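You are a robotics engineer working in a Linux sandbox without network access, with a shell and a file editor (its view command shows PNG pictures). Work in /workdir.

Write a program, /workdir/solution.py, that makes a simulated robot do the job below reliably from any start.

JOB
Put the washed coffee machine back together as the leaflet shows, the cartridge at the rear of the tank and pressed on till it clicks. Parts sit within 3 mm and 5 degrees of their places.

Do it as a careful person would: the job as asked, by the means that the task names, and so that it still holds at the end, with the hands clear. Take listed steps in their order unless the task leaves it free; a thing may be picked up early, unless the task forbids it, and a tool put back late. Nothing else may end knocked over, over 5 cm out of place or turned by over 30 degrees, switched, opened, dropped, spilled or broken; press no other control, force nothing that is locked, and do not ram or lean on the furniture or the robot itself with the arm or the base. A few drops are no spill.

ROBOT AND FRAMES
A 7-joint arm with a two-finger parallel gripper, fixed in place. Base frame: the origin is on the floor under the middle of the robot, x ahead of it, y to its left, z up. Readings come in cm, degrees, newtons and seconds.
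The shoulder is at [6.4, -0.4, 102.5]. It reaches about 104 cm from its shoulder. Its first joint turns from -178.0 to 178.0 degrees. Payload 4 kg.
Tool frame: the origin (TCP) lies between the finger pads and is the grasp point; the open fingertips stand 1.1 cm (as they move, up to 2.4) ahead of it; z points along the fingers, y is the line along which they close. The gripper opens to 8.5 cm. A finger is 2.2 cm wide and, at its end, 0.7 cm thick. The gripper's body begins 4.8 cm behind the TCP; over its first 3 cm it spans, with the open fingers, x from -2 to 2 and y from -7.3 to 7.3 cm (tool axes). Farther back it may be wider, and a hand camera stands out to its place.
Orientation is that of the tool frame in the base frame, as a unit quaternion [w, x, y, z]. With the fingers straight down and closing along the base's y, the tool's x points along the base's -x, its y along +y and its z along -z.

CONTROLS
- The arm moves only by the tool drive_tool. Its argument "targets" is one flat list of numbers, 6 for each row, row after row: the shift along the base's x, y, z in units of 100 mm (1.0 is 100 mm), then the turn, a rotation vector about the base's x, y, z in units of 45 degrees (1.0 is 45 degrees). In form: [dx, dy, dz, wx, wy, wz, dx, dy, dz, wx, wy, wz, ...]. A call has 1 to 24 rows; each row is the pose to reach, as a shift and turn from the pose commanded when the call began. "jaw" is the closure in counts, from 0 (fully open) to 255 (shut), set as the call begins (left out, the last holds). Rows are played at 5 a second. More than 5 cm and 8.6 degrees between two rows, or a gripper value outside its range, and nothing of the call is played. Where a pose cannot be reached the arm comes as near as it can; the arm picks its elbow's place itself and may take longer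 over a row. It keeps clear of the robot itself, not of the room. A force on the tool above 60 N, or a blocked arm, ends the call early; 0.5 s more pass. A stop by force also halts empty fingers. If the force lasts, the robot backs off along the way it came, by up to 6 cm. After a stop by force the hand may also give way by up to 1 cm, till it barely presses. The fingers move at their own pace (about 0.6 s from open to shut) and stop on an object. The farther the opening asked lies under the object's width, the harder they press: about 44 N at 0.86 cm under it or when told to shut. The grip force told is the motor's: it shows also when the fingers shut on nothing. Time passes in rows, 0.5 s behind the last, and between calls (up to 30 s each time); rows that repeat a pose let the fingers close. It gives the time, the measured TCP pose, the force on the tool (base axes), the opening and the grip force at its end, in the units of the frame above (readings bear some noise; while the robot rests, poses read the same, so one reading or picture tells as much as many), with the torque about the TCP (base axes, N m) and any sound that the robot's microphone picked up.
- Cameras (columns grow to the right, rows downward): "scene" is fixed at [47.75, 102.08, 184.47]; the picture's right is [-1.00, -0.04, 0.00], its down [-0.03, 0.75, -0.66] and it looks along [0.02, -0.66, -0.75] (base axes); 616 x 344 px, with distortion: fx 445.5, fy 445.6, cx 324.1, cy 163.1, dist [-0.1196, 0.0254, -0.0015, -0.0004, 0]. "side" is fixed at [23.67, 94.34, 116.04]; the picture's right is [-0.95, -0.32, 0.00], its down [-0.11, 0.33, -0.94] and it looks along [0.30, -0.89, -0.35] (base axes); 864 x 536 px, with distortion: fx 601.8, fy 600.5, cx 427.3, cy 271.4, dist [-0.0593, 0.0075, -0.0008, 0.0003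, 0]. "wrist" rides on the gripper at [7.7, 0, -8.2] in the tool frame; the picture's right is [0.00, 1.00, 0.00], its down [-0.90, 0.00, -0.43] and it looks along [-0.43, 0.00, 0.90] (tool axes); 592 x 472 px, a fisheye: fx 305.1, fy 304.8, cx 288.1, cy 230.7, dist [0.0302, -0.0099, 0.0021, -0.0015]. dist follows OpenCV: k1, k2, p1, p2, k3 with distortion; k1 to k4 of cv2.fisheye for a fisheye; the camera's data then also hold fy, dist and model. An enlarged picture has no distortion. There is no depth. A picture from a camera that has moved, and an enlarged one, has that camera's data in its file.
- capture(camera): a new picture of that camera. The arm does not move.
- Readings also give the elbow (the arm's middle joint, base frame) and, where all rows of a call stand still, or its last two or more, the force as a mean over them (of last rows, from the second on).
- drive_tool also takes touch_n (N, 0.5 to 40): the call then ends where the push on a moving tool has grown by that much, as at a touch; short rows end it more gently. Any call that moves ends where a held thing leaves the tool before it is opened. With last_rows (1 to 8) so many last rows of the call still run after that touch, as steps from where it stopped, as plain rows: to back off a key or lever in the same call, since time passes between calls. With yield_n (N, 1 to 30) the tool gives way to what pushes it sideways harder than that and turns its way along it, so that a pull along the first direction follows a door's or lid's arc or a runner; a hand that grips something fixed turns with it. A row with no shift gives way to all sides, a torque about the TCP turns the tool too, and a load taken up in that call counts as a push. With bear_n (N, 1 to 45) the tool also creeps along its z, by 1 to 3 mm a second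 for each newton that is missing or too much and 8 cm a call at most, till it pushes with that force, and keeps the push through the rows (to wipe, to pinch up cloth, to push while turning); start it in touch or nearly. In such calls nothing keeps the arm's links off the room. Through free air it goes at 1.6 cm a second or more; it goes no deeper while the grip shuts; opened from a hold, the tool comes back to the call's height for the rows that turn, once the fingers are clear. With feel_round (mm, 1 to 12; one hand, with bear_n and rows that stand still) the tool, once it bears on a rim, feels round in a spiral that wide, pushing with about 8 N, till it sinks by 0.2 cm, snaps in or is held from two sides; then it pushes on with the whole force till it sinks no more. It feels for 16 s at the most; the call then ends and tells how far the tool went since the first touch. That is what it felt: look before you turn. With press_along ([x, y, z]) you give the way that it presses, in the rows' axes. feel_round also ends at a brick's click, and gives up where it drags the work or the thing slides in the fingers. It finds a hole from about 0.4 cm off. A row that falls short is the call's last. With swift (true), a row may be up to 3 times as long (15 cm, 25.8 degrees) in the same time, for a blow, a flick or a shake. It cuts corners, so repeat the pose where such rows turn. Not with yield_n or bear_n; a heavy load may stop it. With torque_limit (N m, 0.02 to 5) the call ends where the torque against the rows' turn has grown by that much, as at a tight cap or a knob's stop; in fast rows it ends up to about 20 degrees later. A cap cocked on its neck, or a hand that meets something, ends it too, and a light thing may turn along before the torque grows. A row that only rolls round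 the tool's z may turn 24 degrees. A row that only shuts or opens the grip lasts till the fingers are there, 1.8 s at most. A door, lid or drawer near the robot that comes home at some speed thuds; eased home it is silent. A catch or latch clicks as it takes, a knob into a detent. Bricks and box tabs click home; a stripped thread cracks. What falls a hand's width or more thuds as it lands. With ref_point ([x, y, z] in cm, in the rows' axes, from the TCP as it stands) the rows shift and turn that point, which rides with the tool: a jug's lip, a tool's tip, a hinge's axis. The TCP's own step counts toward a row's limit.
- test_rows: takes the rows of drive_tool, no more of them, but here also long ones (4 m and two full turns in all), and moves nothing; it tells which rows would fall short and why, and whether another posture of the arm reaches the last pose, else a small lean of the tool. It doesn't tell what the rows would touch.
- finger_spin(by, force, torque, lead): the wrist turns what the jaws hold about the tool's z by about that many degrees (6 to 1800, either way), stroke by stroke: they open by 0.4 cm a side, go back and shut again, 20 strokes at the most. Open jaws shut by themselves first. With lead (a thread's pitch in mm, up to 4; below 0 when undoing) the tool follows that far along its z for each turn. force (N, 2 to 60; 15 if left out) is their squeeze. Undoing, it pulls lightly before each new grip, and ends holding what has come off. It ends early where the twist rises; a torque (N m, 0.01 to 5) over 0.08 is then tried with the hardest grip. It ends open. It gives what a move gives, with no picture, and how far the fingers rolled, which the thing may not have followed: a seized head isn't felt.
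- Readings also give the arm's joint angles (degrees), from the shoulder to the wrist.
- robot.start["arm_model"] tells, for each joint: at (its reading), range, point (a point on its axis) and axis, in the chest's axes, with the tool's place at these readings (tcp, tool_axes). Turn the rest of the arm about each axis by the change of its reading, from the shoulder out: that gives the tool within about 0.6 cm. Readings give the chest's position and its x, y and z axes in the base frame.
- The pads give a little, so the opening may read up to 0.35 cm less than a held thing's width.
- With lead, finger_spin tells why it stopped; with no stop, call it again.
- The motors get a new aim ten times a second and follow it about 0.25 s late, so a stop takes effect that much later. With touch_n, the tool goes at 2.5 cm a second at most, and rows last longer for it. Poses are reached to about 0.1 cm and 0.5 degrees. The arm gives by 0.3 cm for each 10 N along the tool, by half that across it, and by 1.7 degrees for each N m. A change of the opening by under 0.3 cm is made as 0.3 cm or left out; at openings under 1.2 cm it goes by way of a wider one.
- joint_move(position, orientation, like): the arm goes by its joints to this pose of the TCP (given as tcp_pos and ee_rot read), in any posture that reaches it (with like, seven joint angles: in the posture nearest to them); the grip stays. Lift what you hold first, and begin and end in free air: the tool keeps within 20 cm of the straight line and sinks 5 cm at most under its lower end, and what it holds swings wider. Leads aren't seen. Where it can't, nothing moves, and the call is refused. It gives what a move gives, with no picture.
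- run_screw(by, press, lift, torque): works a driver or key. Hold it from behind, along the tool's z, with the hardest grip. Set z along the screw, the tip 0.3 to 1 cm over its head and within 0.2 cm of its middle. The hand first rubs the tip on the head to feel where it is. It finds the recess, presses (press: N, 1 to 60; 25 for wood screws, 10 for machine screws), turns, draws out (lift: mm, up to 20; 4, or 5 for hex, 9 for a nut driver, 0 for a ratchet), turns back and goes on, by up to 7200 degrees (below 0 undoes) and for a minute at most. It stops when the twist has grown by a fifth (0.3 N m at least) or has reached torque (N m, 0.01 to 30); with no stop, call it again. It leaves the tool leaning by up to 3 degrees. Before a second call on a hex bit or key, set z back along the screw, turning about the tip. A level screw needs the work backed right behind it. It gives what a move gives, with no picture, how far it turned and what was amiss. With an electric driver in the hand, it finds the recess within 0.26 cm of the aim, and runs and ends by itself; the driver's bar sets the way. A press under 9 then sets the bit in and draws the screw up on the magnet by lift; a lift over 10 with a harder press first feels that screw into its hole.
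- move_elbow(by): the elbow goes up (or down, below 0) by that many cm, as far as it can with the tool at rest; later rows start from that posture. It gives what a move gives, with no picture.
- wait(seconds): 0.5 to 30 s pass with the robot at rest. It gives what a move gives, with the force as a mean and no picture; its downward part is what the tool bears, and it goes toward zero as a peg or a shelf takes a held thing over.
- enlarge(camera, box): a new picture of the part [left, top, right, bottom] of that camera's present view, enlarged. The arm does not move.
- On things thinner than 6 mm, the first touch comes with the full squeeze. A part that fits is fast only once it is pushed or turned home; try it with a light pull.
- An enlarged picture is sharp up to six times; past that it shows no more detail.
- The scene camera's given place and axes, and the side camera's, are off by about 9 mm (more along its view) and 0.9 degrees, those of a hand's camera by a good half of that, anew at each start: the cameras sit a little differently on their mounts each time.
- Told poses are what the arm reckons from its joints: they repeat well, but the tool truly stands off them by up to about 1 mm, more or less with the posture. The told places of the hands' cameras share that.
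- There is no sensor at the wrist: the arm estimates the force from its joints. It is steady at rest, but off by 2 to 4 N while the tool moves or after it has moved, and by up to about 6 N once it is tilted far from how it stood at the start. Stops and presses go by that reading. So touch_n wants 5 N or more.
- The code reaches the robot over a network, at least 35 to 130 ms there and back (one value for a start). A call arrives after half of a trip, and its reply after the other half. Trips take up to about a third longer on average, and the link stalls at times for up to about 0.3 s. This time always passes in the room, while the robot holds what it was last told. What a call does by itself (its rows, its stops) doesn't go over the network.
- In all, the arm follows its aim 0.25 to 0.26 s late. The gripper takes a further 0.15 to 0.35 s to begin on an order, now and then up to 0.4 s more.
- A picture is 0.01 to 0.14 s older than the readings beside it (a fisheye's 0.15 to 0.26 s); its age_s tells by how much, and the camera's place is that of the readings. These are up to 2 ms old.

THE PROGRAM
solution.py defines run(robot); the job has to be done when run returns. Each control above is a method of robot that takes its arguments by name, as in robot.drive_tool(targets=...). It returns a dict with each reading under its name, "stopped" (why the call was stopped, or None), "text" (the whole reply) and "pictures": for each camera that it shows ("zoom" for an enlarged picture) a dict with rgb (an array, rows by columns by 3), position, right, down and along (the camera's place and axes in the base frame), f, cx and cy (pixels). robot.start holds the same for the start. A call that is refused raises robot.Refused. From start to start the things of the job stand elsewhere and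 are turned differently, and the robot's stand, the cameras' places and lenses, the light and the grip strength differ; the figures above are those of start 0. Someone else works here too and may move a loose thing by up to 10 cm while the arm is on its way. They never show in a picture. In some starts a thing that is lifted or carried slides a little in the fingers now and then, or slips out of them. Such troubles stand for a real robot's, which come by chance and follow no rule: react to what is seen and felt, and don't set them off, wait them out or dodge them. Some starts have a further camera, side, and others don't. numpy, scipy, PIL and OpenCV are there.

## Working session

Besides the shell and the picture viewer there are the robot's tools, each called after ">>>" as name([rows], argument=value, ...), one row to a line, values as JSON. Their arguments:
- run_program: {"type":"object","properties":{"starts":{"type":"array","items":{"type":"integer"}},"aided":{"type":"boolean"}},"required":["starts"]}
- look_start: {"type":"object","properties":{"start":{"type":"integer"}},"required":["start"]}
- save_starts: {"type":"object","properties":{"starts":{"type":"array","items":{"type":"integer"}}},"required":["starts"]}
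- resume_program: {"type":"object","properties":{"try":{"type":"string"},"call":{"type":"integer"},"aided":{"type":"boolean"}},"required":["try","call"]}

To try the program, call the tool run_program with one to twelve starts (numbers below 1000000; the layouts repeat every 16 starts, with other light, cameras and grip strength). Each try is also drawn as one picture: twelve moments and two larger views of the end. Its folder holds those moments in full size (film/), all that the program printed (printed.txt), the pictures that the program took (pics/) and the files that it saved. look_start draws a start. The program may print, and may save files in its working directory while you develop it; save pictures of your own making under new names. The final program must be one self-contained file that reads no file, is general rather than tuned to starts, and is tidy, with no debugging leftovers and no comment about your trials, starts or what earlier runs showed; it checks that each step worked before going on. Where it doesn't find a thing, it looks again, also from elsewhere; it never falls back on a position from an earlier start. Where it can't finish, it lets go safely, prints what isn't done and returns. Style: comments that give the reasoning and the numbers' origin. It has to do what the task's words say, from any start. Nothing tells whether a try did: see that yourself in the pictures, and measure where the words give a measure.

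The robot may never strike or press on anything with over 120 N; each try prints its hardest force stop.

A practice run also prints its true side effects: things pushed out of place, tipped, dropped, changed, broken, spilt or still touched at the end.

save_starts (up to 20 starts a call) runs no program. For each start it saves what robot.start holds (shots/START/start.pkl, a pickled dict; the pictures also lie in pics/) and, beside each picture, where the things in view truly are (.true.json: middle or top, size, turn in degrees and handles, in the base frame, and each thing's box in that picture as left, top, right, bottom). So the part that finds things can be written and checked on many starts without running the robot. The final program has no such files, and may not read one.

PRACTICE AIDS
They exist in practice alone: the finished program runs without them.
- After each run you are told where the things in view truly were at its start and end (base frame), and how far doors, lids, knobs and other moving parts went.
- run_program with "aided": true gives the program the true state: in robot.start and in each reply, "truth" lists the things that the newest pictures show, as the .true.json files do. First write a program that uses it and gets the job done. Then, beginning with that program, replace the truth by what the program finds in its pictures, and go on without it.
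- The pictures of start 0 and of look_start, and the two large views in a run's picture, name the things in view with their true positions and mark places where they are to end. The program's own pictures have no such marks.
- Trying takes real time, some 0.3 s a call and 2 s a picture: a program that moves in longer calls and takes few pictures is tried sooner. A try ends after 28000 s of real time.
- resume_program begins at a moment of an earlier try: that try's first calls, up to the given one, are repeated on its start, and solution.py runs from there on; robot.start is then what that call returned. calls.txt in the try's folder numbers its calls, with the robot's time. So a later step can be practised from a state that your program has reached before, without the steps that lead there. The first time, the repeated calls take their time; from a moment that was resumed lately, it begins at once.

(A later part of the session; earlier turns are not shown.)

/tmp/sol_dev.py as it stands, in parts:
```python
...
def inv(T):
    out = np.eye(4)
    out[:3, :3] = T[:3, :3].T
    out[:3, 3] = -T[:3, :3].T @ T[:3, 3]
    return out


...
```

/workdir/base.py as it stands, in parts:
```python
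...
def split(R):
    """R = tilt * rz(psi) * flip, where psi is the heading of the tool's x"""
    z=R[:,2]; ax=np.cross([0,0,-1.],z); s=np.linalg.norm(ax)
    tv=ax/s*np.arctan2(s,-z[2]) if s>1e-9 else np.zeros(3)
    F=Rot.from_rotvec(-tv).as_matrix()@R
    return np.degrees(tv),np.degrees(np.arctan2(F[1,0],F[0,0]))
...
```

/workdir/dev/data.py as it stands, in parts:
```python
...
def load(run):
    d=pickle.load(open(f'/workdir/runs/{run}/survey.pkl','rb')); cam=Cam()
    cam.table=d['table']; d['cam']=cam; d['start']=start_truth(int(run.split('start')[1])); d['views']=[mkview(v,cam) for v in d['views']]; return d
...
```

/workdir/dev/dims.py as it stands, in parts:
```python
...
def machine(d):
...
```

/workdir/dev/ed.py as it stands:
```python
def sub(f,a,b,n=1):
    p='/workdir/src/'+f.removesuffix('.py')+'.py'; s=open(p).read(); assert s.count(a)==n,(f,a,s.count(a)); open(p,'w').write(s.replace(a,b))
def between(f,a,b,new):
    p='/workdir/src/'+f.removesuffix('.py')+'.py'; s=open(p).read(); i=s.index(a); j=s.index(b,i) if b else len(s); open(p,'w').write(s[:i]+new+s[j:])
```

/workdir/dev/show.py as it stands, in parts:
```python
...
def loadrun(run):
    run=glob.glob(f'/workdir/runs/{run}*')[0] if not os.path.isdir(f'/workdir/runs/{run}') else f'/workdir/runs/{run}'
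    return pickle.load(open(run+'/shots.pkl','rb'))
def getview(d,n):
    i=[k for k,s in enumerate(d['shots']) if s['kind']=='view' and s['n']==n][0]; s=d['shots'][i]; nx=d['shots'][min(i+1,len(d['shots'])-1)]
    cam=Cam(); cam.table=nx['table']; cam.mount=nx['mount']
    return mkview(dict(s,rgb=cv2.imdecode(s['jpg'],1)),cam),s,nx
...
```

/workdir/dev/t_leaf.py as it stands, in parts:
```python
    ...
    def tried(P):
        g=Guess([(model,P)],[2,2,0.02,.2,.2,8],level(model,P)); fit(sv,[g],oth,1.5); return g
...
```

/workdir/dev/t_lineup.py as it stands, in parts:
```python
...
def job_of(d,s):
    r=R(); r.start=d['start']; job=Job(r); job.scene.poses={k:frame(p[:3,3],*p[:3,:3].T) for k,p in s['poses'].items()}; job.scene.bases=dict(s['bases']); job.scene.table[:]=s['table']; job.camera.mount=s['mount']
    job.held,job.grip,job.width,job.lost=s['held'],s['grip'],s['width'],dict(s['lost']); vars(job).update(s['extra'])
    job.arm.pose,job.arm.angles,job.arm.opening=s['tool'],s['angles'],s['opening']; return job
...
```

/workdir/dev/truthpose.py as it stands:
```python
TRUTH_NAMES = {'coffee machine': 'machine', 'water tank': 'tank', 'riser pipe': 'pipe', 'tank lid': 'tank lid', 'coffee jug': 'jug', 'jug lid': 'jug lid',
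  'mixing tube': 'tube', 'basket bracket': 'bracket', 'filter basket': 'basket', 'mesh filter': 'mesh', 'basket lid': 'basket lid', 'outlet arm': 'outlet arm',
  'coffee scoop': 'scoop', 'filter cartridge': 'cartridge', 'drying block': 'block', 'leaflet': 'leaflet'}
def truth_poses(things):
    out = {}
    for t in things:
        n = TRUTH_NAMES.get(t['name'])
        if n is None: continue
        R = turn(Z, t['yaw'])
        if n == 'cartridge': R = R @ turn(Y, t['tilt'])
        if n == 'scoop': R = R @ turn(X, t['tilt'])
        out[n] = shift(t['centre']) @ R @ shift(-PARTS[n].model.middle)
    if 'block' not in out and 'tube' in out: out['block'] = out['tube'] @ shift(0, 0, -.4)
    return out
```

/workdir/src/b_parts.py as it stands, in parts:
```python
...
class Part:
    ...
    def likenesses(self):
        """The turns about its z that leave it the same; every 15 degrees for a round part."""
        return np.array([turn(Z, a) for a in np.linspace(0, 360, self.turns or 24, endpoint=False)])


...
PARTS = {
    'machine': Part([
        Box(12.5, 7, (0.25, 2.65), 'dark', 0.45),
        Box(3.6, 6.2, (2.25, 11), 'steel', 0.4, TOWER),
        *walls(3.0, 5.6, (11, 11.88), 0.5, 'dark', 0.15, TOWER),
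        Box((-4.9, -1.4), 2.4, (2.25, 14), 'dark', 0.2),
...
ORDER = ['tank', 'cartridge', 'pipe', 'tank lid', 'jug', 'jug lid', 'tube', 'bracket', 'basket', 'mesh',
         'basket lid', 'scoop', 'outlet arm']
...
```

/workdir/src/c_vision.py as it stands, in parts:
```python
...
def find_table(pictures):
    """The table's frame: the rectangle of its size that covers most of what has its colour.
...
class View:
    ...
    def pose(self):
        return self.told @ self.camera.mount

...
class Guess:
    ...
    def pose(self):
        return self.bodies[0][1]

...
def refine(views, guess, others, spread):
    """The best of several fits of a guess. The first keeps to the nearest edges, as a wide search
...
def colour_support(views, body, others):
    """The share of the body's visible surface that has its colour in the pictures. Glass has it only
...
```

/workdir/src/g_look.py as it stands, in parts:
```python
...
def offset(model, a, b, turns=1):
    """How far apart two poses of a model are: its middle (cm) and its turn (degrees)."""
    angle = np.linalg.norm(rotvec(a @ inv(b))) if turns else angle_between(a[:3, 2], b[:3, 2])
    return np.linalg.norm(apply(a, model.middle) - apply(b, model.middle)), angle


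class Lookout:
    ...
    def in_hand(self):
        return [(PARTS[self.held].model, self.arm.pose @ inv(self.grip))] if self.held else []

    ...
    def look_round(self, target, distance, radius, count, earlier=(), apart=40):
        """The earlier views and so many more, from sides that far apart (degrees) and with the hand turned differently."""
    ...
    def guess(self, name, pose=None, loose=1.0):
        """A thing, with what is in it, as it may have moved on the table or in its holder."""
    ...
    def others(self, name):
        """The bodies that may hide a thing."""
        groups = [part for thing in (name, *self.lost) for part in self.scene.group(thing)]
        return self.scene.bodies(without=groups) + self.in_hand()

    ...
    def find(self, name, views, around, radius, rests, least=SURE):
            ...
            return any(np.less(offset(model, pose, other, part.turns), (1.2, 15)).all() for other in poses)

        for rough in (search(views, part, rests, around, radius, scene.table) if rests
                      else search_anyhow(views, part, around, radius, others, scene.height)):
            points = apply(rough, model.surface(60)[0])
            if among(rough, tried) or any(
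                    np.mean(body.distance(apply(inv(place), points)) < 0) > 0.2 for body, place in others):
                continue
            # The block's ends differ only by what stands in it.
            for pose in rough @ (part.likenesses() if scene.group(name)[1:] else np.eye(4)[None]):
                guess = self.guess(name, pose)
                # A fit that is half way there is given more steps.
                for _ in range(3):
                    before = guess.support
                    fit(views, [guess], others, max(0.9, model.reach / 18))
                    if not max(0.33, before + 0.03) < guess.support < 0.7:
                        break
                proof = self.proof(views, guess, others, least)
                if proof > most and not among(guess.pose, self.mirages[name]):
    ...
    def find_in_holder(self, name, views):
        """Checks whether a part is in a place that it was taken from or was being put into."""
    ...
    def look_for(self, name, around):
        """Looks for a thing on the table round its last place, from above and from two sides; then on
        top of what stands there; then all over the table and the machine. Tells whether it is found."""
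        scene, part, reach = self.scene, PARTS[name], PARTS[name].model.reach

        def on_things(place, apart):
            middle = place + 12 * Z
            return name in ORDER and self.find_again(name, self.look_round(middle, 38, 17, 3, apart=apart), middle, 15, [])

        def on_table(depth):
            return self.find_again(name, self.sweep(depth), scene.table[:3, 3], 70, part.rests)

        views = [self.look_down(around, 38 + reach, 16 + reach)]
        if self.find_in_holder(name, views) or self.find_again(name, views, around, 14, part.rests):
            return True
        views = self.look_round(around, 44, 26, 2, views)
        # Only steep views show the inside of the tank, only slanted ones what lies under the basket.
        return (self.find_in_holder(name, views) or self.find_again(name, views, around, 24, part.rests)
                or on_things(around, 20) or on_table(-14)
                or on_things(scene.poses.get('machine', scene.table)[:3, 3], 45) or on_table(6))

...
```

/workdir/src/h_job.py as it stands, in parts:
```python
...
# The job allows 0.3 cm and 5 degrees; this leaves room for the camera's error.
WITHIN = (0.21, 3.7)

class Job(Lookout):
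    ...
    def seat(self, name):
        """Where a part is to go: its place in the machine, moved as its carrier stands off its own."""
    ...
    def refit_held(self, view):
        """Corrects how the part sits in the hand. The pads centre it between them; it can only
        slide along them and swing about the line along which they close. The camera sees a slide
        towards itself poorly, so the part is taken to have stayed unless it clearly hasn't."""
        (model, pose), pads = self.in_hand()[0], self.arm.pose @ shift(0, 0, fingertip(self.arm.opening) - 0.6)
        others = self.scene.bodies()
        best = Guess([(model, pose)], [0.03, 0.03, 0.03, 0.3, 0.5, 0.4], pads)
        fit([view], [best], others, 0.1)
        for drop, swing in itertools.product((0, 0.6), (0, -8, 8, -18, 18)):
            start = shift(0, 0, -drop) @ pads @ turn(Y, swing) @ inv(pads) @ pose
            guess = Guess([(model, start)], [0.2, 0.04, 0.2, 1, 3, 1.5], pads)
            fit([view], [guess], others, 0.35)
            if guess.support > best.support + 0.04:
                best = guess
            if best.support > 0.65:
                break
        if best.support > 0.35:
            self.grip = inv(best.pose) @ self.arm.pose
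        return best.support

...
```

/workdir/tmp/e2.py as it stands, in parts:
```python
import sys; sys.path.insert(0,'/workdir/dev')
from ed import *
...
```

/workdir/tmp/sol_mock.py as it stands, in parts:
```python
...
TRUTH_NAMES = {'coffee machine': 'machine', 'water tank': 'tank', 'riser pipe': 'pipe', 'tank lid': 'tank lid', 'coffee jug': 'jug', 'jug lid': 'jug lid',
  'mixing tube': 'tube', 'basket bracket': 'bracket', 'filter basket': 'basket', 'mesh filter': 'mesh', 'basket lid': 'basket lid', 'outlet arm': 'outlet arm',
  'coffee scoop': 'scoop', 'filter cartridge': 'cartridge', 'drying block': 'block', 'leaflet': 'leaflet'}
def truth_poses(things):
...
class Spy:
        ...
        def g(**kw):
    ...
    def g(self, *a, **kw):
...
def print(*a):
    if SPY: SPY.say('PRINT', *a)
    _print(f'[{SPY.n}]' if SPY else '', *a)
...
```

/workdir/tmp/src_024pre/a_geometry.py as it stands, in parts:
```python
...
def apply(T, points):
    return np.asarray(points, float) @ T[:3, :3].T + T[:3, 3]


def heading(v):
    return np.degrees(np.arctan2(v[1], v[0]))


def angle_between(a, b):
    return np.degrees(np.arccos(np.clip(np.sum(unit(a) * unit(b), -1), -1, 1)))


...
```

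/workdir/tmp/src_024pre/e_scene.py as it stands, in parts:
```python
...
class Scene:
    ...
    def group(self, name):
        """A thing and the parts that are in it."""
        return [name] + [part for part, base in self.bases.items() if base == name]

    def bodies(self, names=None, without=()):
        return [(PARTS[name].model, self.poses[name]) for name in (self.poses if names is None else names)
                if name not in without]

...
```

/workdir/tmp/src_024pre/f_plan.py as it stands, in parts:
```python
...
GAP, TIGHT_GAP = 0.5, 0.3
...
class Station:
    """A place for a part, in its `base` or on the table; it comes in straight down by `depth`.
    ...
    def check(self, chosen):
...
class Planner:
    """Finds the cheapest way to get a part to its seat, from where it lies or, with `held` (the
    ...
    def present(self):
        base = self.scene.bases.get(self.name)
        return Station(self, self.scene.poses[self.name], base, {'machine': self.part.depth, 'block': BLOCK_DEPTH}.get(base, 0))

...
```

View /workdir/tmp/a.png

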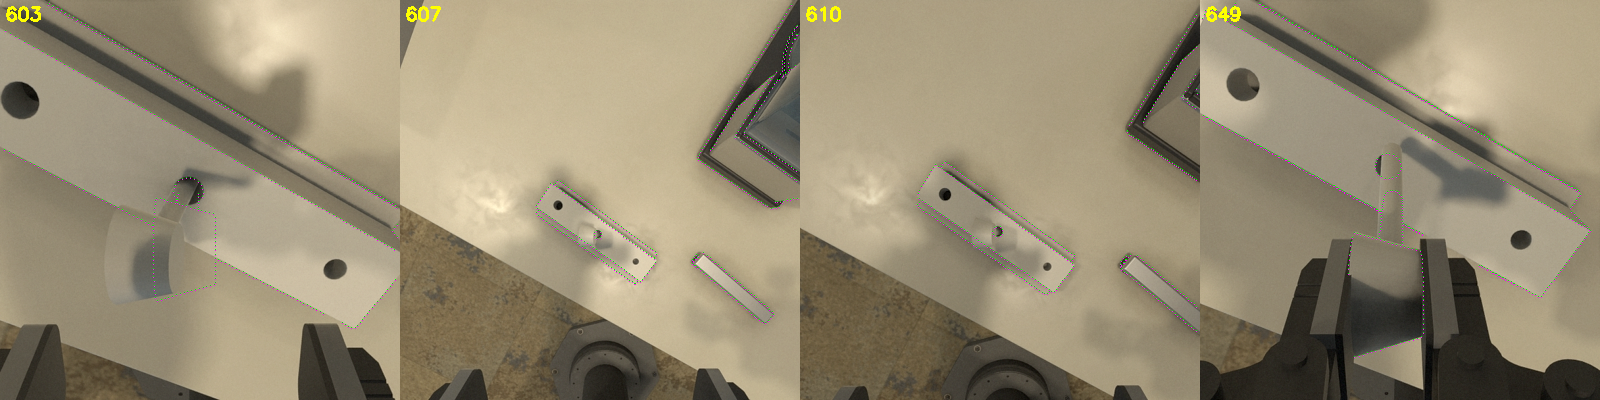

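```bash
cd /workdir && python3 - <<'E'
import sys; sys.path.insert(0,'/workdir/dev')
from ed import *
sub('g_look','''        """Looks for a thing on the table round its last place, from above and from two sides; then on
        top of what stands there; then all over the table and the machine. Tells whether it is found."""
        scene, part, reach = self.scene, PARTS[name], PARTS[name].model.reach

''','''        """Looks for a thing on the table round its last place, from above and from two sides; then closely in
        its holders; then on top of what stands there; then all over the table and the machine. Tells whether it is found."""
        scene, part, reach = self.scene, PARTS[name], PARTS[name].model.reach

        def in_holders():
            middles = [apply(scene.poses[base] @ place, part.model.middle) for base, place in self.holders[name].items()]
            return any(self.find_in_holder(name, self.look_round(middle, 24 + reach, 4 + reach, 2))
                       for middle in middles if np.linalg.norm((middle - around)[:2]) < 15)

''')
sub('g_look','''                or on_things(around, 20) or on_table(-14)''','''                or in_holders() or on_things(around, 20) or on_table(-14)''')
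sub('h_job','''            if best.support > 0.65:''','''            if best.support > ENOUGH:''')
sub('h_job','''WITHIN = ''','''ENOUGH = 0.65
WITHIN = ''')
E
cat > dev/t_held.py <<'E'
from t_lineup import *
import h_job
rows=[]
for r in sorted(glob.glob('/workdir/runs/01[7]_*')+glob.glob('/workdir/runs/02*')):
    if not os.path.exists(r+'/shots.pkl'): continue
    d=pickle.load(open(r+'/shots.pkl','rb')); L=open(r+'/log.txt').read().split('\n')
    ns=[int(l[1:5]) for l in L if '< refit_held' in l and 0.62<float(l.split('refit_held')[1].split()[0])<0.8]
    for n in ns:
        v,s,nx=getview(d,n)
        T={TRUTH_NAMES.get(k):t for k,t in s['things'].items() if k in s['fresh']}
        if s['held'] not in T: continue
        out=[]
        for th in (0.65,0.8):
            h_job.ENOUGH=th; job=job_of(d,s); v.camera=job.camera; sup=job.refit_held(v)
            m,p=job.in_hand()[0]; t=T[s['held']]
            out.append((sup,np.linalg.norm(apply(p,m.middle)-t['centre']),angle_between(p[:3,2],Z)))
        rows.append(out)
        if abs(out[0][0]-out[1][0])>1e-3: print(r[-10:],n,s['held'],np.round(out,2).tolist(),t.get('tilt'),flush=True)
print(len(rows))
E
cd dev; timeout 570 python3 t_held.py
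```

```text
17_start10 79 cartridge [[0.71, 0.15, 0.48], [0.78, 0.11, 3.9]] 2
17_start12 502 scoop [[0.73, 0.17, 0.11], [0.78, 0.48, 7.62]] 0
17_start12 533 outlet arm [[0.73, 0.16, 1.7], [0.82, 0.13, 9.09]] 9
17_start12 535 outlet arm [[0.75, 0.28, 3.44], [0.81, 0.17, 13.27]] 12
017_start8 78 cartridge [[0.66, 0.36, 0.08], [0.74, 0.34, 5.68]] 0
017_start8 160 tank lid [[0.78, 0.2, 0.18], [0.84, 0.18, 0.94]] 0
_start1005 100 cartridge [[0.67, 0.17, 90.09], [0.74, 0.24, 83.9]] 90
_start1008 125 cartridge [[0.7, 0.47, 88.94], [0.74, 0.52, 93.0]] 90
_start1016 578 scoop [[0.78, 0.16, 90.29], [0.87, 0.13, 87.41]] 88
_start1016 654 scoop [[0.68, 0.6, 12.43], [0.76, 0.18, 10.91]] 11
_start1020 106 cartridge [[0.78, 0.12, 0.98], [0.84, 0.03, 4.18]] 4
_start1021 79 cartridge [[0.73, 0.12, 2.0], [0.77, 0.12, 2.62]] 0
_start1021 409 jug [[0.77, 0.37, 22.92], [0.81, 0.35, 26.75]] 20
_start1021 414 jug [[0.74, 0.37, 0.14], [0.79, 0.37, 5.75]] 3
_start1026 125 cartridge [[0.71, 0.61, 2.4], [0.83, 0.2, 2.82]] 2
```

```bash
cd /workdir && python3 - <<'E'
import sys; sys.path.insert(0,'/workdir/dev')
from ed import *
sub('h_job','''            if best.support > ENOUGH:''','''            # A part that has missed its seat isn't where it seemed to be, so then all the starts are tried.
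            if best.support > 0.65 and not self.misses[self.held]:''')
sub('h_job','''ENOUGH = 0.65
''','')
E
cat > dev/t_held2.py <<'E'
from t_lineup import *
d=loadrun('023_start1023')
for n in (644,649,666,681):
    try: v,s,nx=getview(d,n)
    except: continue
    t=[t for k,t in s['things'].items() if TRUTH_NAMES.get(k)=='scoop'][0]
    job=job_of(d,s); v.camera=job.camera; job.misses['scoop']=1; sup=job.refit_held(v); m,p=job.in_hand()[0]
    print(n,sup,(apply(p,m.middle)-t['centre']).round(2),angle_between(p[:3,2],Z),t.get('tilt'))
for n in (626,629,632):
    try: v,s,nx=getview(d,n)
    except: continue
    job=job_of(d,s); v.camera=job.camera
    job.scene.poses.pop('scoop',None); job.scene.bases.pop('scoop',None); job.lost={'scoop':np.zeros(3)}
    print(n,job.find_in_holder('scoop',[v]),job.holders['scoop'].keys())
E
cd dev; python3 t_held2.py; cat ../tmp/mocks.txt | tail -12
```

```text
644 0.8159505069382774 [-0.46 -0.12  0.11] 11.516063735518077 11
649 0.7836500200759975 [-0.16  0.08 -0.01] 16.33461689366282 16
666 0.7295618749115156 [-0.49 -0.07 -0.07] 9.053626721348135 17
681 0.7270900476679363 [-0.39 -0.21 -0.  ] 9.472204782978535 17
626 False dict_keys(['block'])
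629 False dict_keys(['block'])
632 False dict_keys(['block'])
115:       1 [427] Not done: scoop, outlet arm.
116:       1 116 calls 361 pics 160 sim 820 real 152
116:       1 [483] Trying again: there is no free way for the arm.
117:       1 117 calls 332 pics 154 sim 748 real 97
113:       1 [385] Trying again: no grip gets the scoop to its place.
113:       1 [390] Trying again: no grip gets the scoop to its place.
113:       1 [393] Stopping: trying again is of no use.
113:       1 [393] Trying again: no grip gets the scoop to its place.
113:       1 [394] Not done: scoop, outlet arm.
118:       1 118 calls 346 pics 162 sim 764 real 123
119:       1 119 calls 322 pics 154 sim 721 real 116
120:       1 120 calls 326 pics 153 sim 720 real 134
```

```bash
cd /workdir && cat > dev/t_held3.py <<'E'
from t_lineup import *
d=loadrun('023_start1023')
vs=[s['n'] for s in d['shots'] if s['kind']=='view' and 603<=s['n']<=640]
for n in vs:
    v,s,nx=getview(d,n); t=[t for k,t in s['things'].items() if TRUTH_NAMES.get(k)=='scoop'][0]
    job=job_of(d,s); v.camera=job.camera; sc=job.scene
    if 'block' not in sc.poses: continue
    sc.poses['scoop']=sc.poses['block']@job.holders['scoop']['block']; sc.bases['scoop']='block'; job.lost={'scoop':np.zeros(3)}
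    o=job.others('scoop'); g=refine([v],job.guess('scoop'),o,0.5); m=PARTS['scoop'].model
    print(n,f'{g.support:.2f} n {g.count} col {colour_support([v],g.bodies[0],o):.2f}',(apply(g.pose,m.middle)-t['centre']).round(2),f'{angle_between(g.pose[:3,2],Z):.1f}', job.holders['scoop']['block'][:3,3].round(2), heading(g.pose[:3,0]),t['yaw'])
E
cd dev; python3 t_held3.py; cat ../tmp/mocks.txt | grep -v "calls" | cut -c1-150
```

```text
603 0.61 n 114 col 0.59 [-0.2   0.    0.04] 11.2 [0.  0.  0.4] -152.20139337122785 -153.0
607 0.51 n 24 col 0.84 [-0.05  0.06  0.04] 10.7 [0.  0.  0.4] -158.71612172936327 -153.0
610 0.36 n 34 col 0.88 [-0.32 -0.05  0.02] 12.0 [ 0.  -0.   0.4] 21.872494786772673 -153.0
613 0.45 n 29 col 0.60 [-0.14  0.18  0.02] 13.0 [ 0.  -0.   0.4] 18.798783436657704 -153.0
617 0.45 n 35 col 0.89 [-0.13 -0.02  0.06] 10.6 [ 0.  -0.   0.4] 37.210997334702085 -153.0
620 0.38 n 28 col 0.75 [-0.03 -0.82  0.07] 7.3 [ 0.  -0.   0.4] 22.33655536716879 -153.0
623 0.43 n 30 col 0.89 [-0.01  0.07  0.05] 11.1 [ 0.  -0.   0.4] 24.93495075298397 -153.0
626 0.37 n 40 col 0.78 [-0.12  0.27  0.  ] 13.3 [ 0.  -0.   0.4] 33.74087986333677 -153.0
629 0.36 n 70 col 0.57 [-0.06  0.13  0.03] 10.7 [ 0.  -0.   0.4] 24.353251090165873 -153.0
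632 0.32 n 95 col 0.80 [-0.2   0.21  0.01] 13.9 [ 0.  -0.   0.4] 40.116733347069506 -153.0
635 0.43 n 90 col 0.67 [0.36 0.32 0.01] 12.7 [ 0.  -0.   0.4] 29.601999907592685 -153.0
636 0.49 n 25 col 0.81 [0.37 0.34 0.01] 12.9 [ 0.  -0.   0.4] 29.059480404059006 -153.0
638 0.49 n 89 col 0.56 [0.24 0.19 0.04] 12.2 [ 0.  -0.   0.4] 25.741789922222807 -153.0
640 0.61 n 96 col 0.56 [0.14 0.15 0.04] 11.6 [ 0.  -0.   0.4] 26.85995674474174 -153.0
106:       1 [451] Trying again: there is no free way for the arm.
106:       1 [452] Trying again: there is no free way for the arm.
106:       1 [453] Trying again: there is no free way for the arm.
106:       1 [454] Trying again: there is no free way for the arm.
106:       1 [455] Trying again: there is no free way for the arm.
109:       1 [491] Trying again: there is no free way for the arm.
109:       1 [492] Trying again: there is no free way for the arm.
109:       1 [493] Trying again: there is no free way for the arm.
109:       1 [494] Trying again: there is no free way for the arm.
109:       1 [495] Trying again: there is no free way for the arm.
110:       1 [435] Trying again: no grip gets the scoop to its place.
110:       1 [440] Trying again: no grip gets the scoop to its place.
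110:       1 [443] Stopping: trying again is of no use.
110:       1 [443] Trying again: no grip gets the scoop to its place.
110:       1 [444] Not done: scoop, outlet arm.
115:       1 [418] Trying again: no grip gets the scoop to its place.
115:       1 [423] Trying again: no grip gets the scoop to its place.
115:       1 [426] Stopping: trying again is of no use.
115:       1 [426] Trying again: no grip gets the scoop to its place.
115:       1 [427] Not done: scoop, outlet arm.
116:       1 [483] Trying again: there is no free way for the arm.
113:       1 [385] Trying again: no grip gets the scoop to its place.
113:       1 [390] Trying again: no grip gets the scoop to its place.
113:       1 [393] Stopping: trying again is of no use.
113:       1 [393] Trying again: no grip gets the scoop to its place.
113:       1 [394] Not done: scoop, outlet arm.
```

```bash
cd /workdir && python3 - <<'E'
import sys; sys.path.insert(0,'/workdir/dev')
from ed import *
sub('g_look','''            # The block's ends differ only by what stands in it.
            for pose in rough @ (part.likenesses() if scene.group(name)[1:] else np.eye(4)[None]):
''','''            # The block's ends differ only while the pipe stands in it. Else the least turn is the likeliest.
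            ends = sorted(rough @ part.likenesses(), key=lambda end: offset(model, end, scene.poses.get(name, rough))[1])
            for pose in ends[:2 if 'pipe' in scene.group(name)[1:] else 1]:
''')
E
cat dev/mock.py | head -120; cat mocks
```

```text
"""mock.py START [fail..] : runs solution.py (dev or final) against a kinematic mock with perfect sight"""
import sys, os, pickle, json, glob, numpy as np, time
from scipy.spatial.transform import Rotation as R
SEED = int(sys.argv[1]); os.makedirs(f'/workdir/tmp/mock{SEED}', exist_ok=True); os.chdir(f'/workdir/tmp/mock{SEED}')
src = open(os.environ.get('SOL', '/workdir/solution.py')).read(); G = {'__name__': 'sol'}
patch = '''
def fit(views, guesses, others, *a, **k):
    for g in guesses: g.support, g.count = 0.8, 300
def _find(self, name, views, around, radius, rests, least=0):
    if name not in TRUE: return False
    self.scene.move(name, TRUE[name] @ inv(self.scene.poses.setdefault(name, TRUE[name]))); self.lost.pop(name, None); return True
Lookout.find = _find
Lookout.tell_ends = lambda self, name: self.untold.discard(name)
'''
i = src.find('import pickle, time as _time'); src = src + patch if i < 0 else src[:i] + patch + src[i:]
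exec(compile(src, 'solution.py', 'exec'), G); exec(open('/workdir/dev/truthpose.py').read(), G)
n = SEED % 16; th = {}
for f in glob.glob(f'/workdir/shots/{n}/pics/*.true.json'):
    for t in json.load(open(f))['things']: th[t['name']] = t
G['TRUE'] = G['truth_poses'](th.values())
G['TRUE'].update({'leaflet': p for l, p in pickle.load(open('/workdir/dev/leaflets.pkl', 'rb')).items() if l == n % 16})
if SEED >= 100: exec(open('/workdir/dev/shuffle.py').read(), G); G['shuffle'](G['TRUE'], pickle.load(open(f'/workdir/shots/{n}/start.pkl', 'rb')), SEED)
jobs = []; init = G['Job'].__init__
def init2(s, r): jobs.append(s); init(s, r)
G['Job'].__init__ = init2
class Robot:
    class Refused(Exception): pass
    def __init__(s):
        s.start = pickle.load(open(f'/workdir/shots/{n}/start.pkl', 'rb')); s.p = np.array(s.start['tcp_pos'], float); s.r = R.from_quat(np.roll(s.start['ee_rot'], -1))
        s.w = 8.5; s.q = s.start['joint angles']; s.t = 0; s.calls = 0; s.pics = 0
    def pose(s): T = np.eye(4); T[:3, :3] = s.r.as_matrix(); T[:3, 3] = s.p; return T
    def reply(s, **k):
        s.calls += 1
        return dict(time_s=s.t, tcp_pos=list(s.p), ee_rot=list(np.roll(s.r.as_quat(), 1)), contact_force=[0, 0, 0], gripper_width=s.w, stopped=None, text='', **{'joint angles': list(s.q)}, **k)
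    def drive_tool(s, targets, jaw=None, **o):
        rows = np.reshape(targets, (-1, 6)); assert 1 <= len(rows) <= 24; d = np.diff(np.vstack([np.zeros(6), rows]), axis=0)
        assert np.linalg.norm(d[:, :3], axis=1).max() <= .5 and np.linalg.norm(d[:, 3:], axis=1).max() * 45 <= 8.6, d
        s.p = s.p + rows[-1, :3] * 10; s.r = R.from_rotvec(rows[-1, 3:] * 45, degrees=True) * s.r; s.t += .5 + .2 * len(rows)
        if np.abs(rows).max() > 0: s.q = jobs[0].arm.angles_for(s.pose(), s.q[4])
        if jaw is not None:
            s.w = 8.5 * (1 - jaw / 255); fr = sys._getframe()
            while fr and fr.f_code.co_name not in ('grasp', 'let_go', 'travel'): fr = fr.f_back
            if fr and fr.f_code.co_name == 'grasp': s.w = fr.f_locals['width']
        return s.reply(**({'heard': 'snap'} if o.get('bear_n', 0) > 20 else {}))
    def joint_move(s, position, orientation, like):
        s.p = np.array(position); s.r = R.from_quat(np.roll(orientation, -1)); s.q = like; s.t += 4; return s.reply()
    def capture(s, camera): return {}
    def enlarge(s, camera, box):
        T = s.pose() @ jobs[0].camera.on_tool; w = s.start['pictures']['wrist']; k = 592 / (box[2] - box[0]); s.pics += 1
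        return dict(pictures=dict(zoom=dict(rgb=np.zeros((592, 592, 3), np.uint8), position=T[:3, 3], right=T[:3, 0], down=T[:3, 1], along=T[:3, 2], f=w['f'] * k * .8, cx=(w['cx'] - box[0]) * k, cy=(w['cy'] - box[1]) * k)))
G['_dump'] = None
rb = Robot(); t = time.time(); G['run'](rb); print(SEED, 'calls', rb.calls, 'pics', rb.pics, 'sim', round(rb.t), 'real', round(time.time() - t))
#!/bin/sh
# mocks FROM TO : kinematic mock on these seeds (>=100 shuffled), summary in tmp/mocks.txt
cd /workdir; python3 build.py dev/truthpose.py dev/spy.py >/dev/null; cp solution.py tmp/sol_mock.py
seq $1 $2 | SOL=/workdir/tmp/sol_mock.py OMP_NUM_THREADS=1 xargs -P 2 -I{} sh -c 'python3 dev/mock.py {} 2>&1 | grep -vE "^\[[0-9]+\] *$|cpu|together again" | sort | uniq -c | sort -k2 | cut -c1-150 | tail -5 | sed "s/^/{}: /"; grep -q "Trying\|Stopping\|Trace" tmp/mock{}/log.txt || rm -f tmp/mock{}/shots.pkl' > tmp/mocks.txt
```

```bash
cd /workdir && cat src/e_scene.py; cat dev/t_route.py | head -30
```

```text
from d_arm import *


# ----------------------------------------------------------------------------------------
# Where things are, and ways between them.
# ----------------------------------------------------------------------------------------
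def placed(poses, balls):
    """Balls given in a frame, for each of that frame's poses."""
    centres = balls[..., :3] @ np.swapaxes(poses[..., :3, :3], -1, -2) + poses[..., None, :3, 3]
    return np.concatenate([centres, np.broadcast_to(balls[..., 3:], (*centres.shape[:-1], 1))], -1)


def gaps_to(model, pose, balls, most):
    """How far each ball is from a thing; no more is told than `most`."""
    gaps = np.full(balls.shape[:-1], float(most))
    local = apply(inv(pose), balls[..., :3])
    outside = np.abs(local - model.middle) - model.half
    near = np.maximum(np.maximum(outside[..., 0], outside[..., 1]), outside[..., 2]) - balls[..., 3] < most
    gaps[near] = np.minimum(model.distance(local[near]) - balls[..., 3][near], most)
    return gaps


class Scene:
    """The table and the poses of the things on it. A part in the hand is not among them.
    `bases` tells for parts in the machine or the block which of the two they are in.
    `perched` names parts that lie anyhow on other things, and `failed` holds tool poses at which
    something went wrong."""

    def __init__(self, table):
        self.table, self.poses, self.bases, self.perched, self.failed = table, {}, {}, set(), []

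    @property
    def height(self):
        return self.table[2, 3]

    def group(self, name):
        """A thing and the parts that are in it."""
        return [name] + [part for part, base in self.bases.items() if base == name]

    def bodies(self, names=None, without=()):
        return [(PARTS[name].model, self.poses[name]) for name in (self.poses if names is None else names)
                if name not in without]

    def move(self, name, motion):
        for part in self.group(name):
            self.poses[part] = motion @ self.poses[part]

    def remove(self, name):
        self.bases.pop(name, None)
        self.perched.discard(name)
        return self.poses.pop(name, None)

    def too_low(self, balls, least):
        """How much each set of balls lacks to be over the height `least`, and over all things within
        10 cm: so far each may have been moved since it was seen. The leaflet stands out of the way."""
        safe = np.full(balls.shape[:-1], least)
        for model, pose in self.bodies(without=['leaflet']):
            top = apply(pose, model.points)[:, 2].max() + 1
            if top > least:
                level = balls[..., :3] * [1, 1, 0] + apply(pose, model.middle) * Z
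                outside = np.maximum(np.abs(apply(inv(pose), level) - model.middle) - model.half, 0)
                safe = np.where(np.linalg.norm(outside, axis=-1) < 10 + balls[..., 3], np.maximum(safe, top), safe)
        return np.max(safe - balls @ [0, 0, 1, -1], -1, initial=0)

    def clearance(self, balls, without=(), most=3.0, table_spare=0.0):
        """The least gap of each set of balls to the table, the room and the things. Walls and a
        counter stand just past the table's ends and back."""
        if not balls.size:
            return np.zeros(balls.shape[:-2])
        x, y, z = np.moveaxis(apply(inv(self.table), balls[..., :3]), -1, 0)
        room = np.minimum(TABLE_HALF[0] - np.abs(x), TABLE_HALF[1] - y) - balls[..., 3]
        gaps = np.minimum(room, (z - balls[..., 3]) * (1 + table_spare))
        flat = balls.reshape(-1, 4)
        low, high = (flat[:, :3] - flat[:, 3:]).min(0), (flat[:, :3] + flat[:, 3:]).max(0)
        for model, pose in self.bodies(without=without):
            middle = apply(pose, model.middle)
            if np.linalg.norm(middle - np.clip(middle, low, high)) < model.reach + most:
                gaps = np.minimum(gaps, gaps_to(model, pose, balls, most))
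        return np.minimum(gaps.min(-1), most)


def shunning(poses, failed):
    """An added cost for tool poses within 2 cm and 15 degrees of ones that led to trouble."""
    return sum(2.0 * ((np.linalg.norm(poses[:, :3, 3] - pose[:3, 3], axis=1) < 2)
                      & (np.sum(poses[:, :3, :3] * pose[:3, :3], (1, 2)) > 1 + 2 * np.cos(np.radians(15))))
               for pose in failed)


def arm_balls(arm, poses, balls):
    """The hand's balls at each pose, and the forearm's, which may pass low over the machine."""
    wrist = arm.wrist(poses)[..., None, :]
    forearm = arm.shoulder + wrist + np.array([[0.2], [0.4], [0.6]]) * (elbow_up(wrist)[0] - wrist)
    forearm = np.concatenate([forearm, np.full((*forearm.shape[:-1], 1), 5.0)], -1)
    return np.concatenate([placed(poses, balls), forearm], -2)


def swing_angles(arm, scene, first, last, kind):
    """Rows of joint angles from first to last, or None if the arm can't go that way. Joints that
    turn evenly take the hand round an 'arc'. 'straight' keeps the TCP on the chord of that;
    'round' is for a hand that swings out too far near an end of the table, and does it over the middle."""
    between = (first + last) / 2
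    if kind == 'round':
        between[0] = heading(scene.table[:3, 3] - arm.shoulder)
    angles = np.concatenate([np.linspace(first, between, 21), np.linspace(between, last, 21)[1:]])
    if kind == 'straight':
        poses = arm.forward(angles)
        poses[:, :3, 3] = np.linspace(*poses[[0, -1], :3, 3], len(poses))
        for row in range(1, len(poses) - 1):
            angles[row] = arm.angles_for(poses[row], angles[row - 1, 4])
        span = np.linalg.norm(arm.wrist(poses), axis=1)
        if (np.abs(np.diff(angles, axis=0)).max() > 15 or np.any(np.abs(angles[:, 4:]) > (130, 116, 170))
                or span.max() > FARTHEST + 0.4 or span.min() < NEAREST):
            return None
    return angles


def route(arm, scene, goal, hands, least, may_rise=True, carrying=False, in_stages=False):
    """A way up, joint angles that swing over, and a way down to a pose. `hands` are the hand's
    balls as its fingers move, which they do before it goes down. It is the lowest route that keeps
    2.5 cm from everything, or as near to that as its ends allow, and that over a distance is
    nowhere too low. `in_stages` it may be only the first stretch of a lower route, with no way
    down. None if no route is free."""
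    ends, held = np.array([arm.pose, goal]), [hands[0], hands[0], np.concatenate(hands), hands[-1]]
    lowest = [np.min(placed(pose, balls) @ [0, 0, 1, -1]) for pose, balls in zip(ends, held[1:])]
    lowest[0] = lowest[0] if may_rise else np.inf
    near = np.linalg.norm((goal - arm.pose)[:2, 3]) < 6 and np.linalg.norm(rotvec(goal @ inv(arm.pose))) < 30
    heights = [0] * bool(near) + list(np.arange(least + 1.5, scene.height + 52, 3))
    kinds = [('straight', False, 0)] * bool(carrying) + [
        (kind, plumb, worse + 0.2 * bool(carrying)) for kind, plumb, worse in (('arc', False, 0), ('arc', True, 0.3), ('round', False, 0.5))]
    best, stage = (-np.inf, None, 0), None
    for (kind, plumb, worse), height in itertools.product(kinds, heights):
        if best[0] > -0.15 - worse:
            break
        up, down = (arm.rise(pose, height - low if height - low > 0.7 else 0, plumb) for pose, low in zip(ends, lowest))
        angles = swing_angles(arm, scene, arm.angles if len(up) == 1 else arm.angles_for(up[-1], arm.angles[4]),
                              arm.angles_for(down[-1], arm.posture(goal)[3]), kind)
        if angles is None:
            continue
        over = arm.forward(angles)
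        legs = [np.concatenate([leg[:1], paced(leg, 2.0)]) if len(leg) > 1 else leg for leg in (up, over, down[-1:], down[::-1])]
        around = [arm_balls(arm, leg, balls) for leg, balls in zip(legs, held)]
        gaps = np.concatenate([scene.clearance(leg) for leg in around])
        gone = np.linalg.norm(np.concatenate(legs)[:, None, :3, 3] - ends[:, :3, 3], axis=-1)
        spare = gaps - np.minimum(2.5, np.min(gaps[[0, -1]] + 0.1 * gone, 1))
        if not near:
            spare[len(legs[0]):-len(legs[3])] -= 0.1 * np.concatenate([scene.too_low(leg, least) for leg in around[1:3]])
        if gaps.min() > min(0.3, gaps[0], gaps[-1]) - 0.1 and spare.min() - worse > best[0] + 0.02:
            best = (spare.min() - worse, (up, angles, down[::-1]), height)
        last_free = np.argmax(spare < -0.1) - 1 - len(legs[0])
        if in_stages and kind == 'straight' and not stage and 0 < last_free < len(legs[1]):
            end = legs[1][last_free]
            if np.linalg.norm((end - up[-1])[:2, 3]) > 6 and np.isfinite(arm.strain(end)):
                stage = ((up, angles[:1 + np.linalg.norm(over - end, axis=(1, 2)).argmin()], None), height)
    return stage[0] if stage and stage[1] < best[2] - 4 else best[1]


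@functools.lru_cache(maxsize=None)
def sight_frames():
    """Frames whose z looks down at the origin, up to 50 degrees off the vertical, rolled all round."""
    return np.array([turn(radial(side), slant) @ turn(Z, roll) @ FINGERS_DOWN
                     for slant in range(0, 51, 10) for side in range(0, 360 if slant else 1, 30)
                     for roll in range(0, 360, 20)])


def viewpoints(arm, scene, camera, target, distance, balls):
    """Tool poses that put the target 14 degrees above the middle of the wrist picture, clear of
    the fingers, with their costs and their lines of sight."""
    sights = sight_frames()
    poses = shift(target) @ sights @ shift(0, 0, -distance) @ turn(X, -14) @ inv(camera.on_tool)
    cost = arm.strain(poses) + np.abs(arm.posture(poses)[:, 5]) / 200 + shunning(poses, scene.failed)
    fit_for_it = np.isfinite(cost)
    poses, cost, sights = poses[fit_for_it], cost[fit_for_it], sights[fit_for_it]
    clear = scene.clearance(arm_balls(arm, poses, balls), most=4) >= 4
    return poses[clear], cost[clear], sights[clear, :3, 2]
from show import *
from h_job import *
class R: pass
def job_at(run,n,what=None):
    d=loadrun(run); st=[s for s in d['shots'] if s['kind']=='state' and s['n']==n and (what is None or s['what']==what)][0]
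    r=R(); r.start=d['start']; job=Job(r); job.scene.poses={k:frame(p[:3,3],*p[:3,:3].T) for k,p in st['poses'].items()}; job.scene.bases=st['bases']; job.scene.table[:]=st['table']; job.camera.mount=st['mount']
    job.held,job.grip,job.width,job.lost=st['held'],st['grip'],st['width'],st['lost']; vars(job).update(st['extra'])
    job.arm.pose,job.arm.angles,job.arm.opening=st['tool'],st['angles'],st['opening']
    return job
if __name__=='__main__':
    job=job_at('015_start1',113); arm,scene=job.arm,job.scene
    pl=Planner(arm,scene,'cartridge',(job.grip,job.width)); station,pose,tool,_,_=pl.next_step(job.seat('cartridge'))
    goal=shift(0,0,1.2)@tool; print(goal, arm.posture(goal), arm.posture(arm.pose))
    balls=job.balls()
    lowest=[np.min(placed(p,balls)@[0,0,1,-1]) for p in (arm.pose,goal)]
    for height in scene.height+np.arange(14.5,52,6):
        up,down=(arm.rise(p,height-low) for p,low in zip((arm.pose,goal),lowest))
        angles=np.linspace(arm.angles_for(up[-1],arm.angles[4]),arm.angles_for(down[-1],arm.posture(goal)[3]),41); over=arm.forward(angles)
        print(height,[scene.clearance(arm_balls(arm,l,balls)).min().round(2) for l in (up,over,down)], down[-1][:3,3], over[:,2,3].min())
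        if height<90: print(scene.clearance(arm_balls(arm,down,balls)), down[:,:3,3])
```

```bash
cd /workdir && cat dev/shuffle.py; cat > dev/t_nogrip.py <<'E'
from t_lineup import *
for seed in sys.argv[1:]:
    d=pickle.load(open(f'/workdir/tmp/mock{seed}/shots.pkl','rb'))
    L=open(f'/workdir/tmp/mock{seed}/log.txt').read().split('\n')
    print(seed,[l[:170] for l in L if 'next_step' in l and '<' in l][-6:])
    s=[s for s in d['shots'] if s['kind']=='state' and s['what'] in('take','put')][-1]
    job=job_of(d,s); sc=job.scene
    for k in ('machine','block','scoop','leaflet','outlet arm'):
        if k in sc.poses: p=sc.poses[k]; print(' ',k,p[:3,3].round(1),round(heading(p[:3,0])),'r',np.linalg.norm((p[:3,3]-job.arm.shoulder)[:2]).round(0),'table',apply(inv(sc.table),p[:3,3]).round(0))
    print('  seat',job.seat('scoop')[:3,3].round(1), 'held',job.held)
    pl=Planner(job.arm,sc,'scoop',(job.grip,job.width) if job.held else None)
    for pl.gap,pl.rolls in ((GAP,[0]),(TIGHT_GAP,[0,-2,2]),(GAP,[0,-4,4,-8,8,-14,14])):
        goal=Station(pl,job.seat('scoop'),'machine',3.0); a=np.isfinite(goal.cost).any(0).sum(); goal.check(np.arange(len(pl.grips)))
        print('  goal grips',a,np.isfinite(goal.cost).any(0).sum(),end='')
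        if not job.held:
            st=pl.present(); st.check(np.arange(len(pl.grips))); print('  start grips',np.isfinite(st.cost).any(0).sum(),end='')
        print()
E
cd dev; python3 t_nogrip.py 110 113 115
```

```text
def shuffle(T, start, seed):
    rng = np.random.default_rng(seed); tb = find_table(start['pictures'])
    def spot(name, xy, yaw):
        c = apply(T[name], PARTS[name].model.middle); p = apply(tb, (*xy, 0))
        return shift(p[0], p[1], 0) @ turn(Z, yaw) @ shift(-c[0], -c[1], 0)
    yaw = rng.choice([0, 0, 0, 0, 180, 90, -90]) + rng.uniform(-20, 20)
    T['machine'] = spot('machine', (rng.uniform(-8, 8), rng.uniform(-13, -3)), heading(tb[:3, 0]) + yaw - heading(T['machine'][:3, 0])) @ T['machine']
    done = ['machine'] + ['leaflet'] * ('leaflet' in T)
    for name in ['block'] + [n for n in rng.permutation(ORDER) if n not in ('pipe', 'tube')]:
        for _ in range(3000):
            M = spot(name, (rng.uniform(-48, 50), rng.uniform(-30, 6)), rng.uniform(0, 360)); pose = M @ T[name]
            pts = apply(pose, PARTS[name].model.surface(150)[0]); pts[:, 2] = np.clip(pts[:, 2], 74, 76)
            r = np.linalg.norm(apply(pose, PARTS[name].model.middle)[:2] - [6.4, 0])
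            if 32 < r < 84 and np.all(np.abs(apply(inv(tb), pts)[:, :2]) < [56, 33]) and min(PARTS[b].model.distance(apply(inv(T[b]), pts)).min() for b in done) > 2: break
        for k in [name] + ['pipe', 'tube'] * (name == 'block'): T[k] = M @ T[k]
        done.append(name)
110 ['[ 395  611.0]  < next_step machine[10 c0.0] grips [-0.23  0.    3.02]a90w1.4/c0.0 (0.1s)', '[ 409  635.8]  < next_step t[10 c0.0] machine[10 c0.0] grips [-0.23  0.    1.82]a90w2.4/c0.1 (0.3s)', '[ 422  652.9]  < next_step machine[10 c0.0] grips [-0.23 -0.    1.82]a90w2.4/c0.0 (0.1s)', "[ 435  673.4]  <! next_step NoGrip('no grip gets the scoop to its place')", "[ 440  680.7]  <! next_step NoGrip('no grip gets the scoop to its place')", "[ 443  685.4]  <! next_step NoGrip('no grip gets the scoop to its place')"]
  machine [70.8 -6.4 73.9] 90 r 65.0 table [ 3. -8.  0.]
  block [ 83.3 -25.3  74. ] 24 r 81.0 table [22.  4.  0.]
  scoop [53.7  3.8 74.9] -32 r 48.0 table [ -7. -25.   1.]
  outlet arm [58.3  9.4 74. ] 30 r 53.0 table [-12. -21.   0.]
  seat [76.  -8.6 76.5] held None
  goal grips 397 0  start grips 340
  goal grips 547 4  start grips 350
  goal grips 1240 6  start grips 377
113 ['[ 340  510.7]  < next_step machine[30 c0.7] grips [-0.4   0.    3.61]a90w1.4/c0.0 (0.1s)', '[ 358  544.3]  < next_step t[10 c0.0] machine[10 c0.0] grips [-0.23  0.    1.82]a90w2.4/c0.1 (0.4s)', '[ 372  560.8]  < next_step machine[10 c0.0] grips [-0.23  0.    1.82]a90w2.4/c0.0 (0.1s)', "[ 385  580.1]  <! next_step NoGrip('no grip gets the scoop to its place')", "[ 390  587.2]  <! next_step NoGrip('no grip gets the scoop to its place')", "[ 393  591.9]  <! next_step NoGrip('no grip gets the scoop to its place')"]
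  machine [71.3  8.6 73.9] -104 r 66.0 table [-6. -7.  0.]
  block [83.4 33.  74. ] -177 r 84.0 table [-30.   5.   0.]
  scoop [ 59.5 -50.8  74.9] 173 r 74.0 table [ 54. -19.   1.]
  leaflet [ 92.2 -24.6  74. ] -86 r 90.0 table [28. 14.  0.]
  outlet arm [49.7 37.4 74. ] -76 r 58.0 table [-34. -28.   0.]
  seat [66.8 12.  76.5] held None
  goal grips 959 80  start grips 161
  goal grips 986 82  start grips 177
  goal grips 1225 129  start grips 185
115 ['[ 373  569.7]  < next_step machine[10 c0.2] grips [-0.23  0.    3.02]a90w1.4/c0.0 (0.1s)', '[ 390  598.9]  < next_step t[10 c0.0] machine[10 c0.1] grips [-0.23  0.    1.82]a90w2.4/c0.1 (0.2s)', '[ 404  615.6]  < next_step machine[10 c0.1] grips [-0.23 -0.    1.82]a90w2.4/c0.0 (0.1s)', "[ 418  636.6]  <! next_step NoGrip('no grip gets the scoop to its place')", "[ 423  643.7]  <! next_step NoGrip('no grip gets the scoop to its place')", "[ 426  648.4]  <! next_step NoGrip('no grip gets the scoop to its place')"]
  machine [71.  27.3 73.9] 138 r 70.0 table [ 1. -5.  0.]
  block [43.3 43.6 74. ] -2 r 57.0 table [-30. -14.   0.]
  scoop [36.4 63.7 74.9] -21 r 71.0 table [-50.  -5.   1.]
  leaflet [100.3  24.9  73.9] -40 r 98.0 table [23. 14.  0.]
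  outlet arm [91.4 -6.7 74. ] 104 r 86.0 table [ 39. -14.   0.]
  seat [76.1 29.7 76.5] held None
  goal grips 1004 0  start grips 99
  goal grips 1022 0  start grips 101
  goal grips 1179 0  start grips 147
```

```bash
cd /workdir && cat > dev/t_dist.py <<'E'
from t_lineup import *
import json
for n in range(16):
    th={}
    for f in glob.glob(f'/workdir/shots/{n}/pics/*.true.json'):
        for t in json.load(open(f))['things']: th[t['name']]=t
    T=truth_poses(th.values()); st=pickle.load(open(f'/workdir/shots/{n}/start.pkl','rb')); tb=find_table(st['pictures']); sh=np.array([6.4,0,0])
    r=lambda p: round(np.linalg.norm((p[:3,3]-sh)[:2]))
    m=T['machine']; az=heading(m[:3,3]-sh)
    print(n,'table',tb[:2,3].round(0),round(heading(tb[:3,0])),'machine',apply(inv(tb),m[:3,3])[:2].round(0),'r',r(m),'yaw-table',round((heading(m[:3,0])-heading(tb[:3,0])+180)%360-180),'seat r',r(m@PARTS['scoop'].seat),'block',apply(inv(tb),T['block'][:3,3])[:2].round(0),'r',r(T['block']),'scoop r',r(T['scoop']),'max r',max(r(T[k]) for k in ORDER))
E
cd dev; python3 t_dist.py; cat ../tmp/mocks.txt | grep -v calls | tail -12
```

```text
0 table [71. -3.] -92 machine [-4. -7.] r 58 yaw-table -6 seat r 53 block [-30. -23.] r 50 scoop r 71 max r 77
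1 table [78.  3.] -90 machine [ 1. -9.] r 63 yaw-table -6 seat r 58 block [-24. -25.] r 55 scoop r 64 max r 80
2 table [64.  2.] -90 machine [ 1. -9.] r 49 yaw-table 15 seat r 44 block [-27. -19.] r 48 scoop r 47 max r 73
3 table [74. 31.] -46 machine [-2. -4.] r 70 yaw-table 5 seat r 64 block [-26. -30.] r 40 scoop r 46 max r 92
4 table [73. 18.] -90 machine [ 3. -5.] r 64 yaw-table -5 seat r 59 block [-22. -27.] r 57 scoop r 68 max r 80
5 table [63.  0.] -90 machine [-1. -8.] r 48 yaw-table 0 seat r 43 block [-28. -27.] r 41 scoop r 59 max r 77
6 table [79.  8.] -90 machine [ -2. -12.] r 62 yaw-table -178 seat r 67 block [-27. -30.] r 55 scoop r 57 max r 85
7 table [55. 46.] -46 machine [ 2. -9.] r 59 yaw-table 12 seat r 53 block [-25. -25.] r 49 scoop r 42 max r 83
8 table [69.  2.] -90 machine [ 1. -8.] r 55 yaw-table 16 seat r 49 block [-14. -24.] r 42 scoop r 47 max r 77
9 table [72.  2.] -90 machine [-0. -8.] r 58 yaw-table 10 seat r 52 block [-25. -21.] r 52 scoop r 70 max r 76
10 table [69. -4.] -90 machine [ 2. -9.] r 54 yaw-table -2 seat r 48 block [-31. -27.] r 44 scoop r 47 max r 76
11 table [60. 46.] -46 machine [-0. -6.] r 64 yaw-table -3 seat r 59 block [-27. -26.] r 50 scoop r 61 max r 79
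12 table [79. 14.] -90 machine [ -4. -11.] r 64 yaw-table 1 seat r 60 block [-31. -28.] r 63 scoop r 53 max r 82
13 table [79.  0.] -90 machine [ -0. -12.] r 61 yaw-table -1 seat r 56 block [-23. -29.] r 50 scoop r 77 max r 83
14 table [79. -3.] -90 machine [  0. -10.] r 63 yaw-table 2 seat r 57 block [-26. -19.] r 58 scoop r 41 max r 85
15 table [73.  5.] -90 machine [-12.   6.] r 75 yaw-table 89 seat r 71 block [-26. -23.] r 54 scoop r 44 max r 82
110:       1 [444] Not done: scoop, outlet arm.
115:       1 [418] Trying again: no grip gets the scoop to its place.
115:       1 [423] Trying again: no grip gets the scoop to its place.
115:       1 [426] Stopping: trying again is of no use.
115:       1 [426] Trying again: no grip gets the scoop to its place.
115:       1 [427] Not done: scoop, outlet arm.
116:       1 [483] Trying again: there is no free way for the arm.
113:       1 [385] Trying again: no grip gets the scoop to its place.
113:       1 [390] Trying again: no grip gets the scoop to its place.
113:       1 [393] Stopping: trying again is of no use.
113:       1 [393] Trying again: no grip gets the scoop to its place.
113:       1 [394] Not done: scoop, outlet arm.
```

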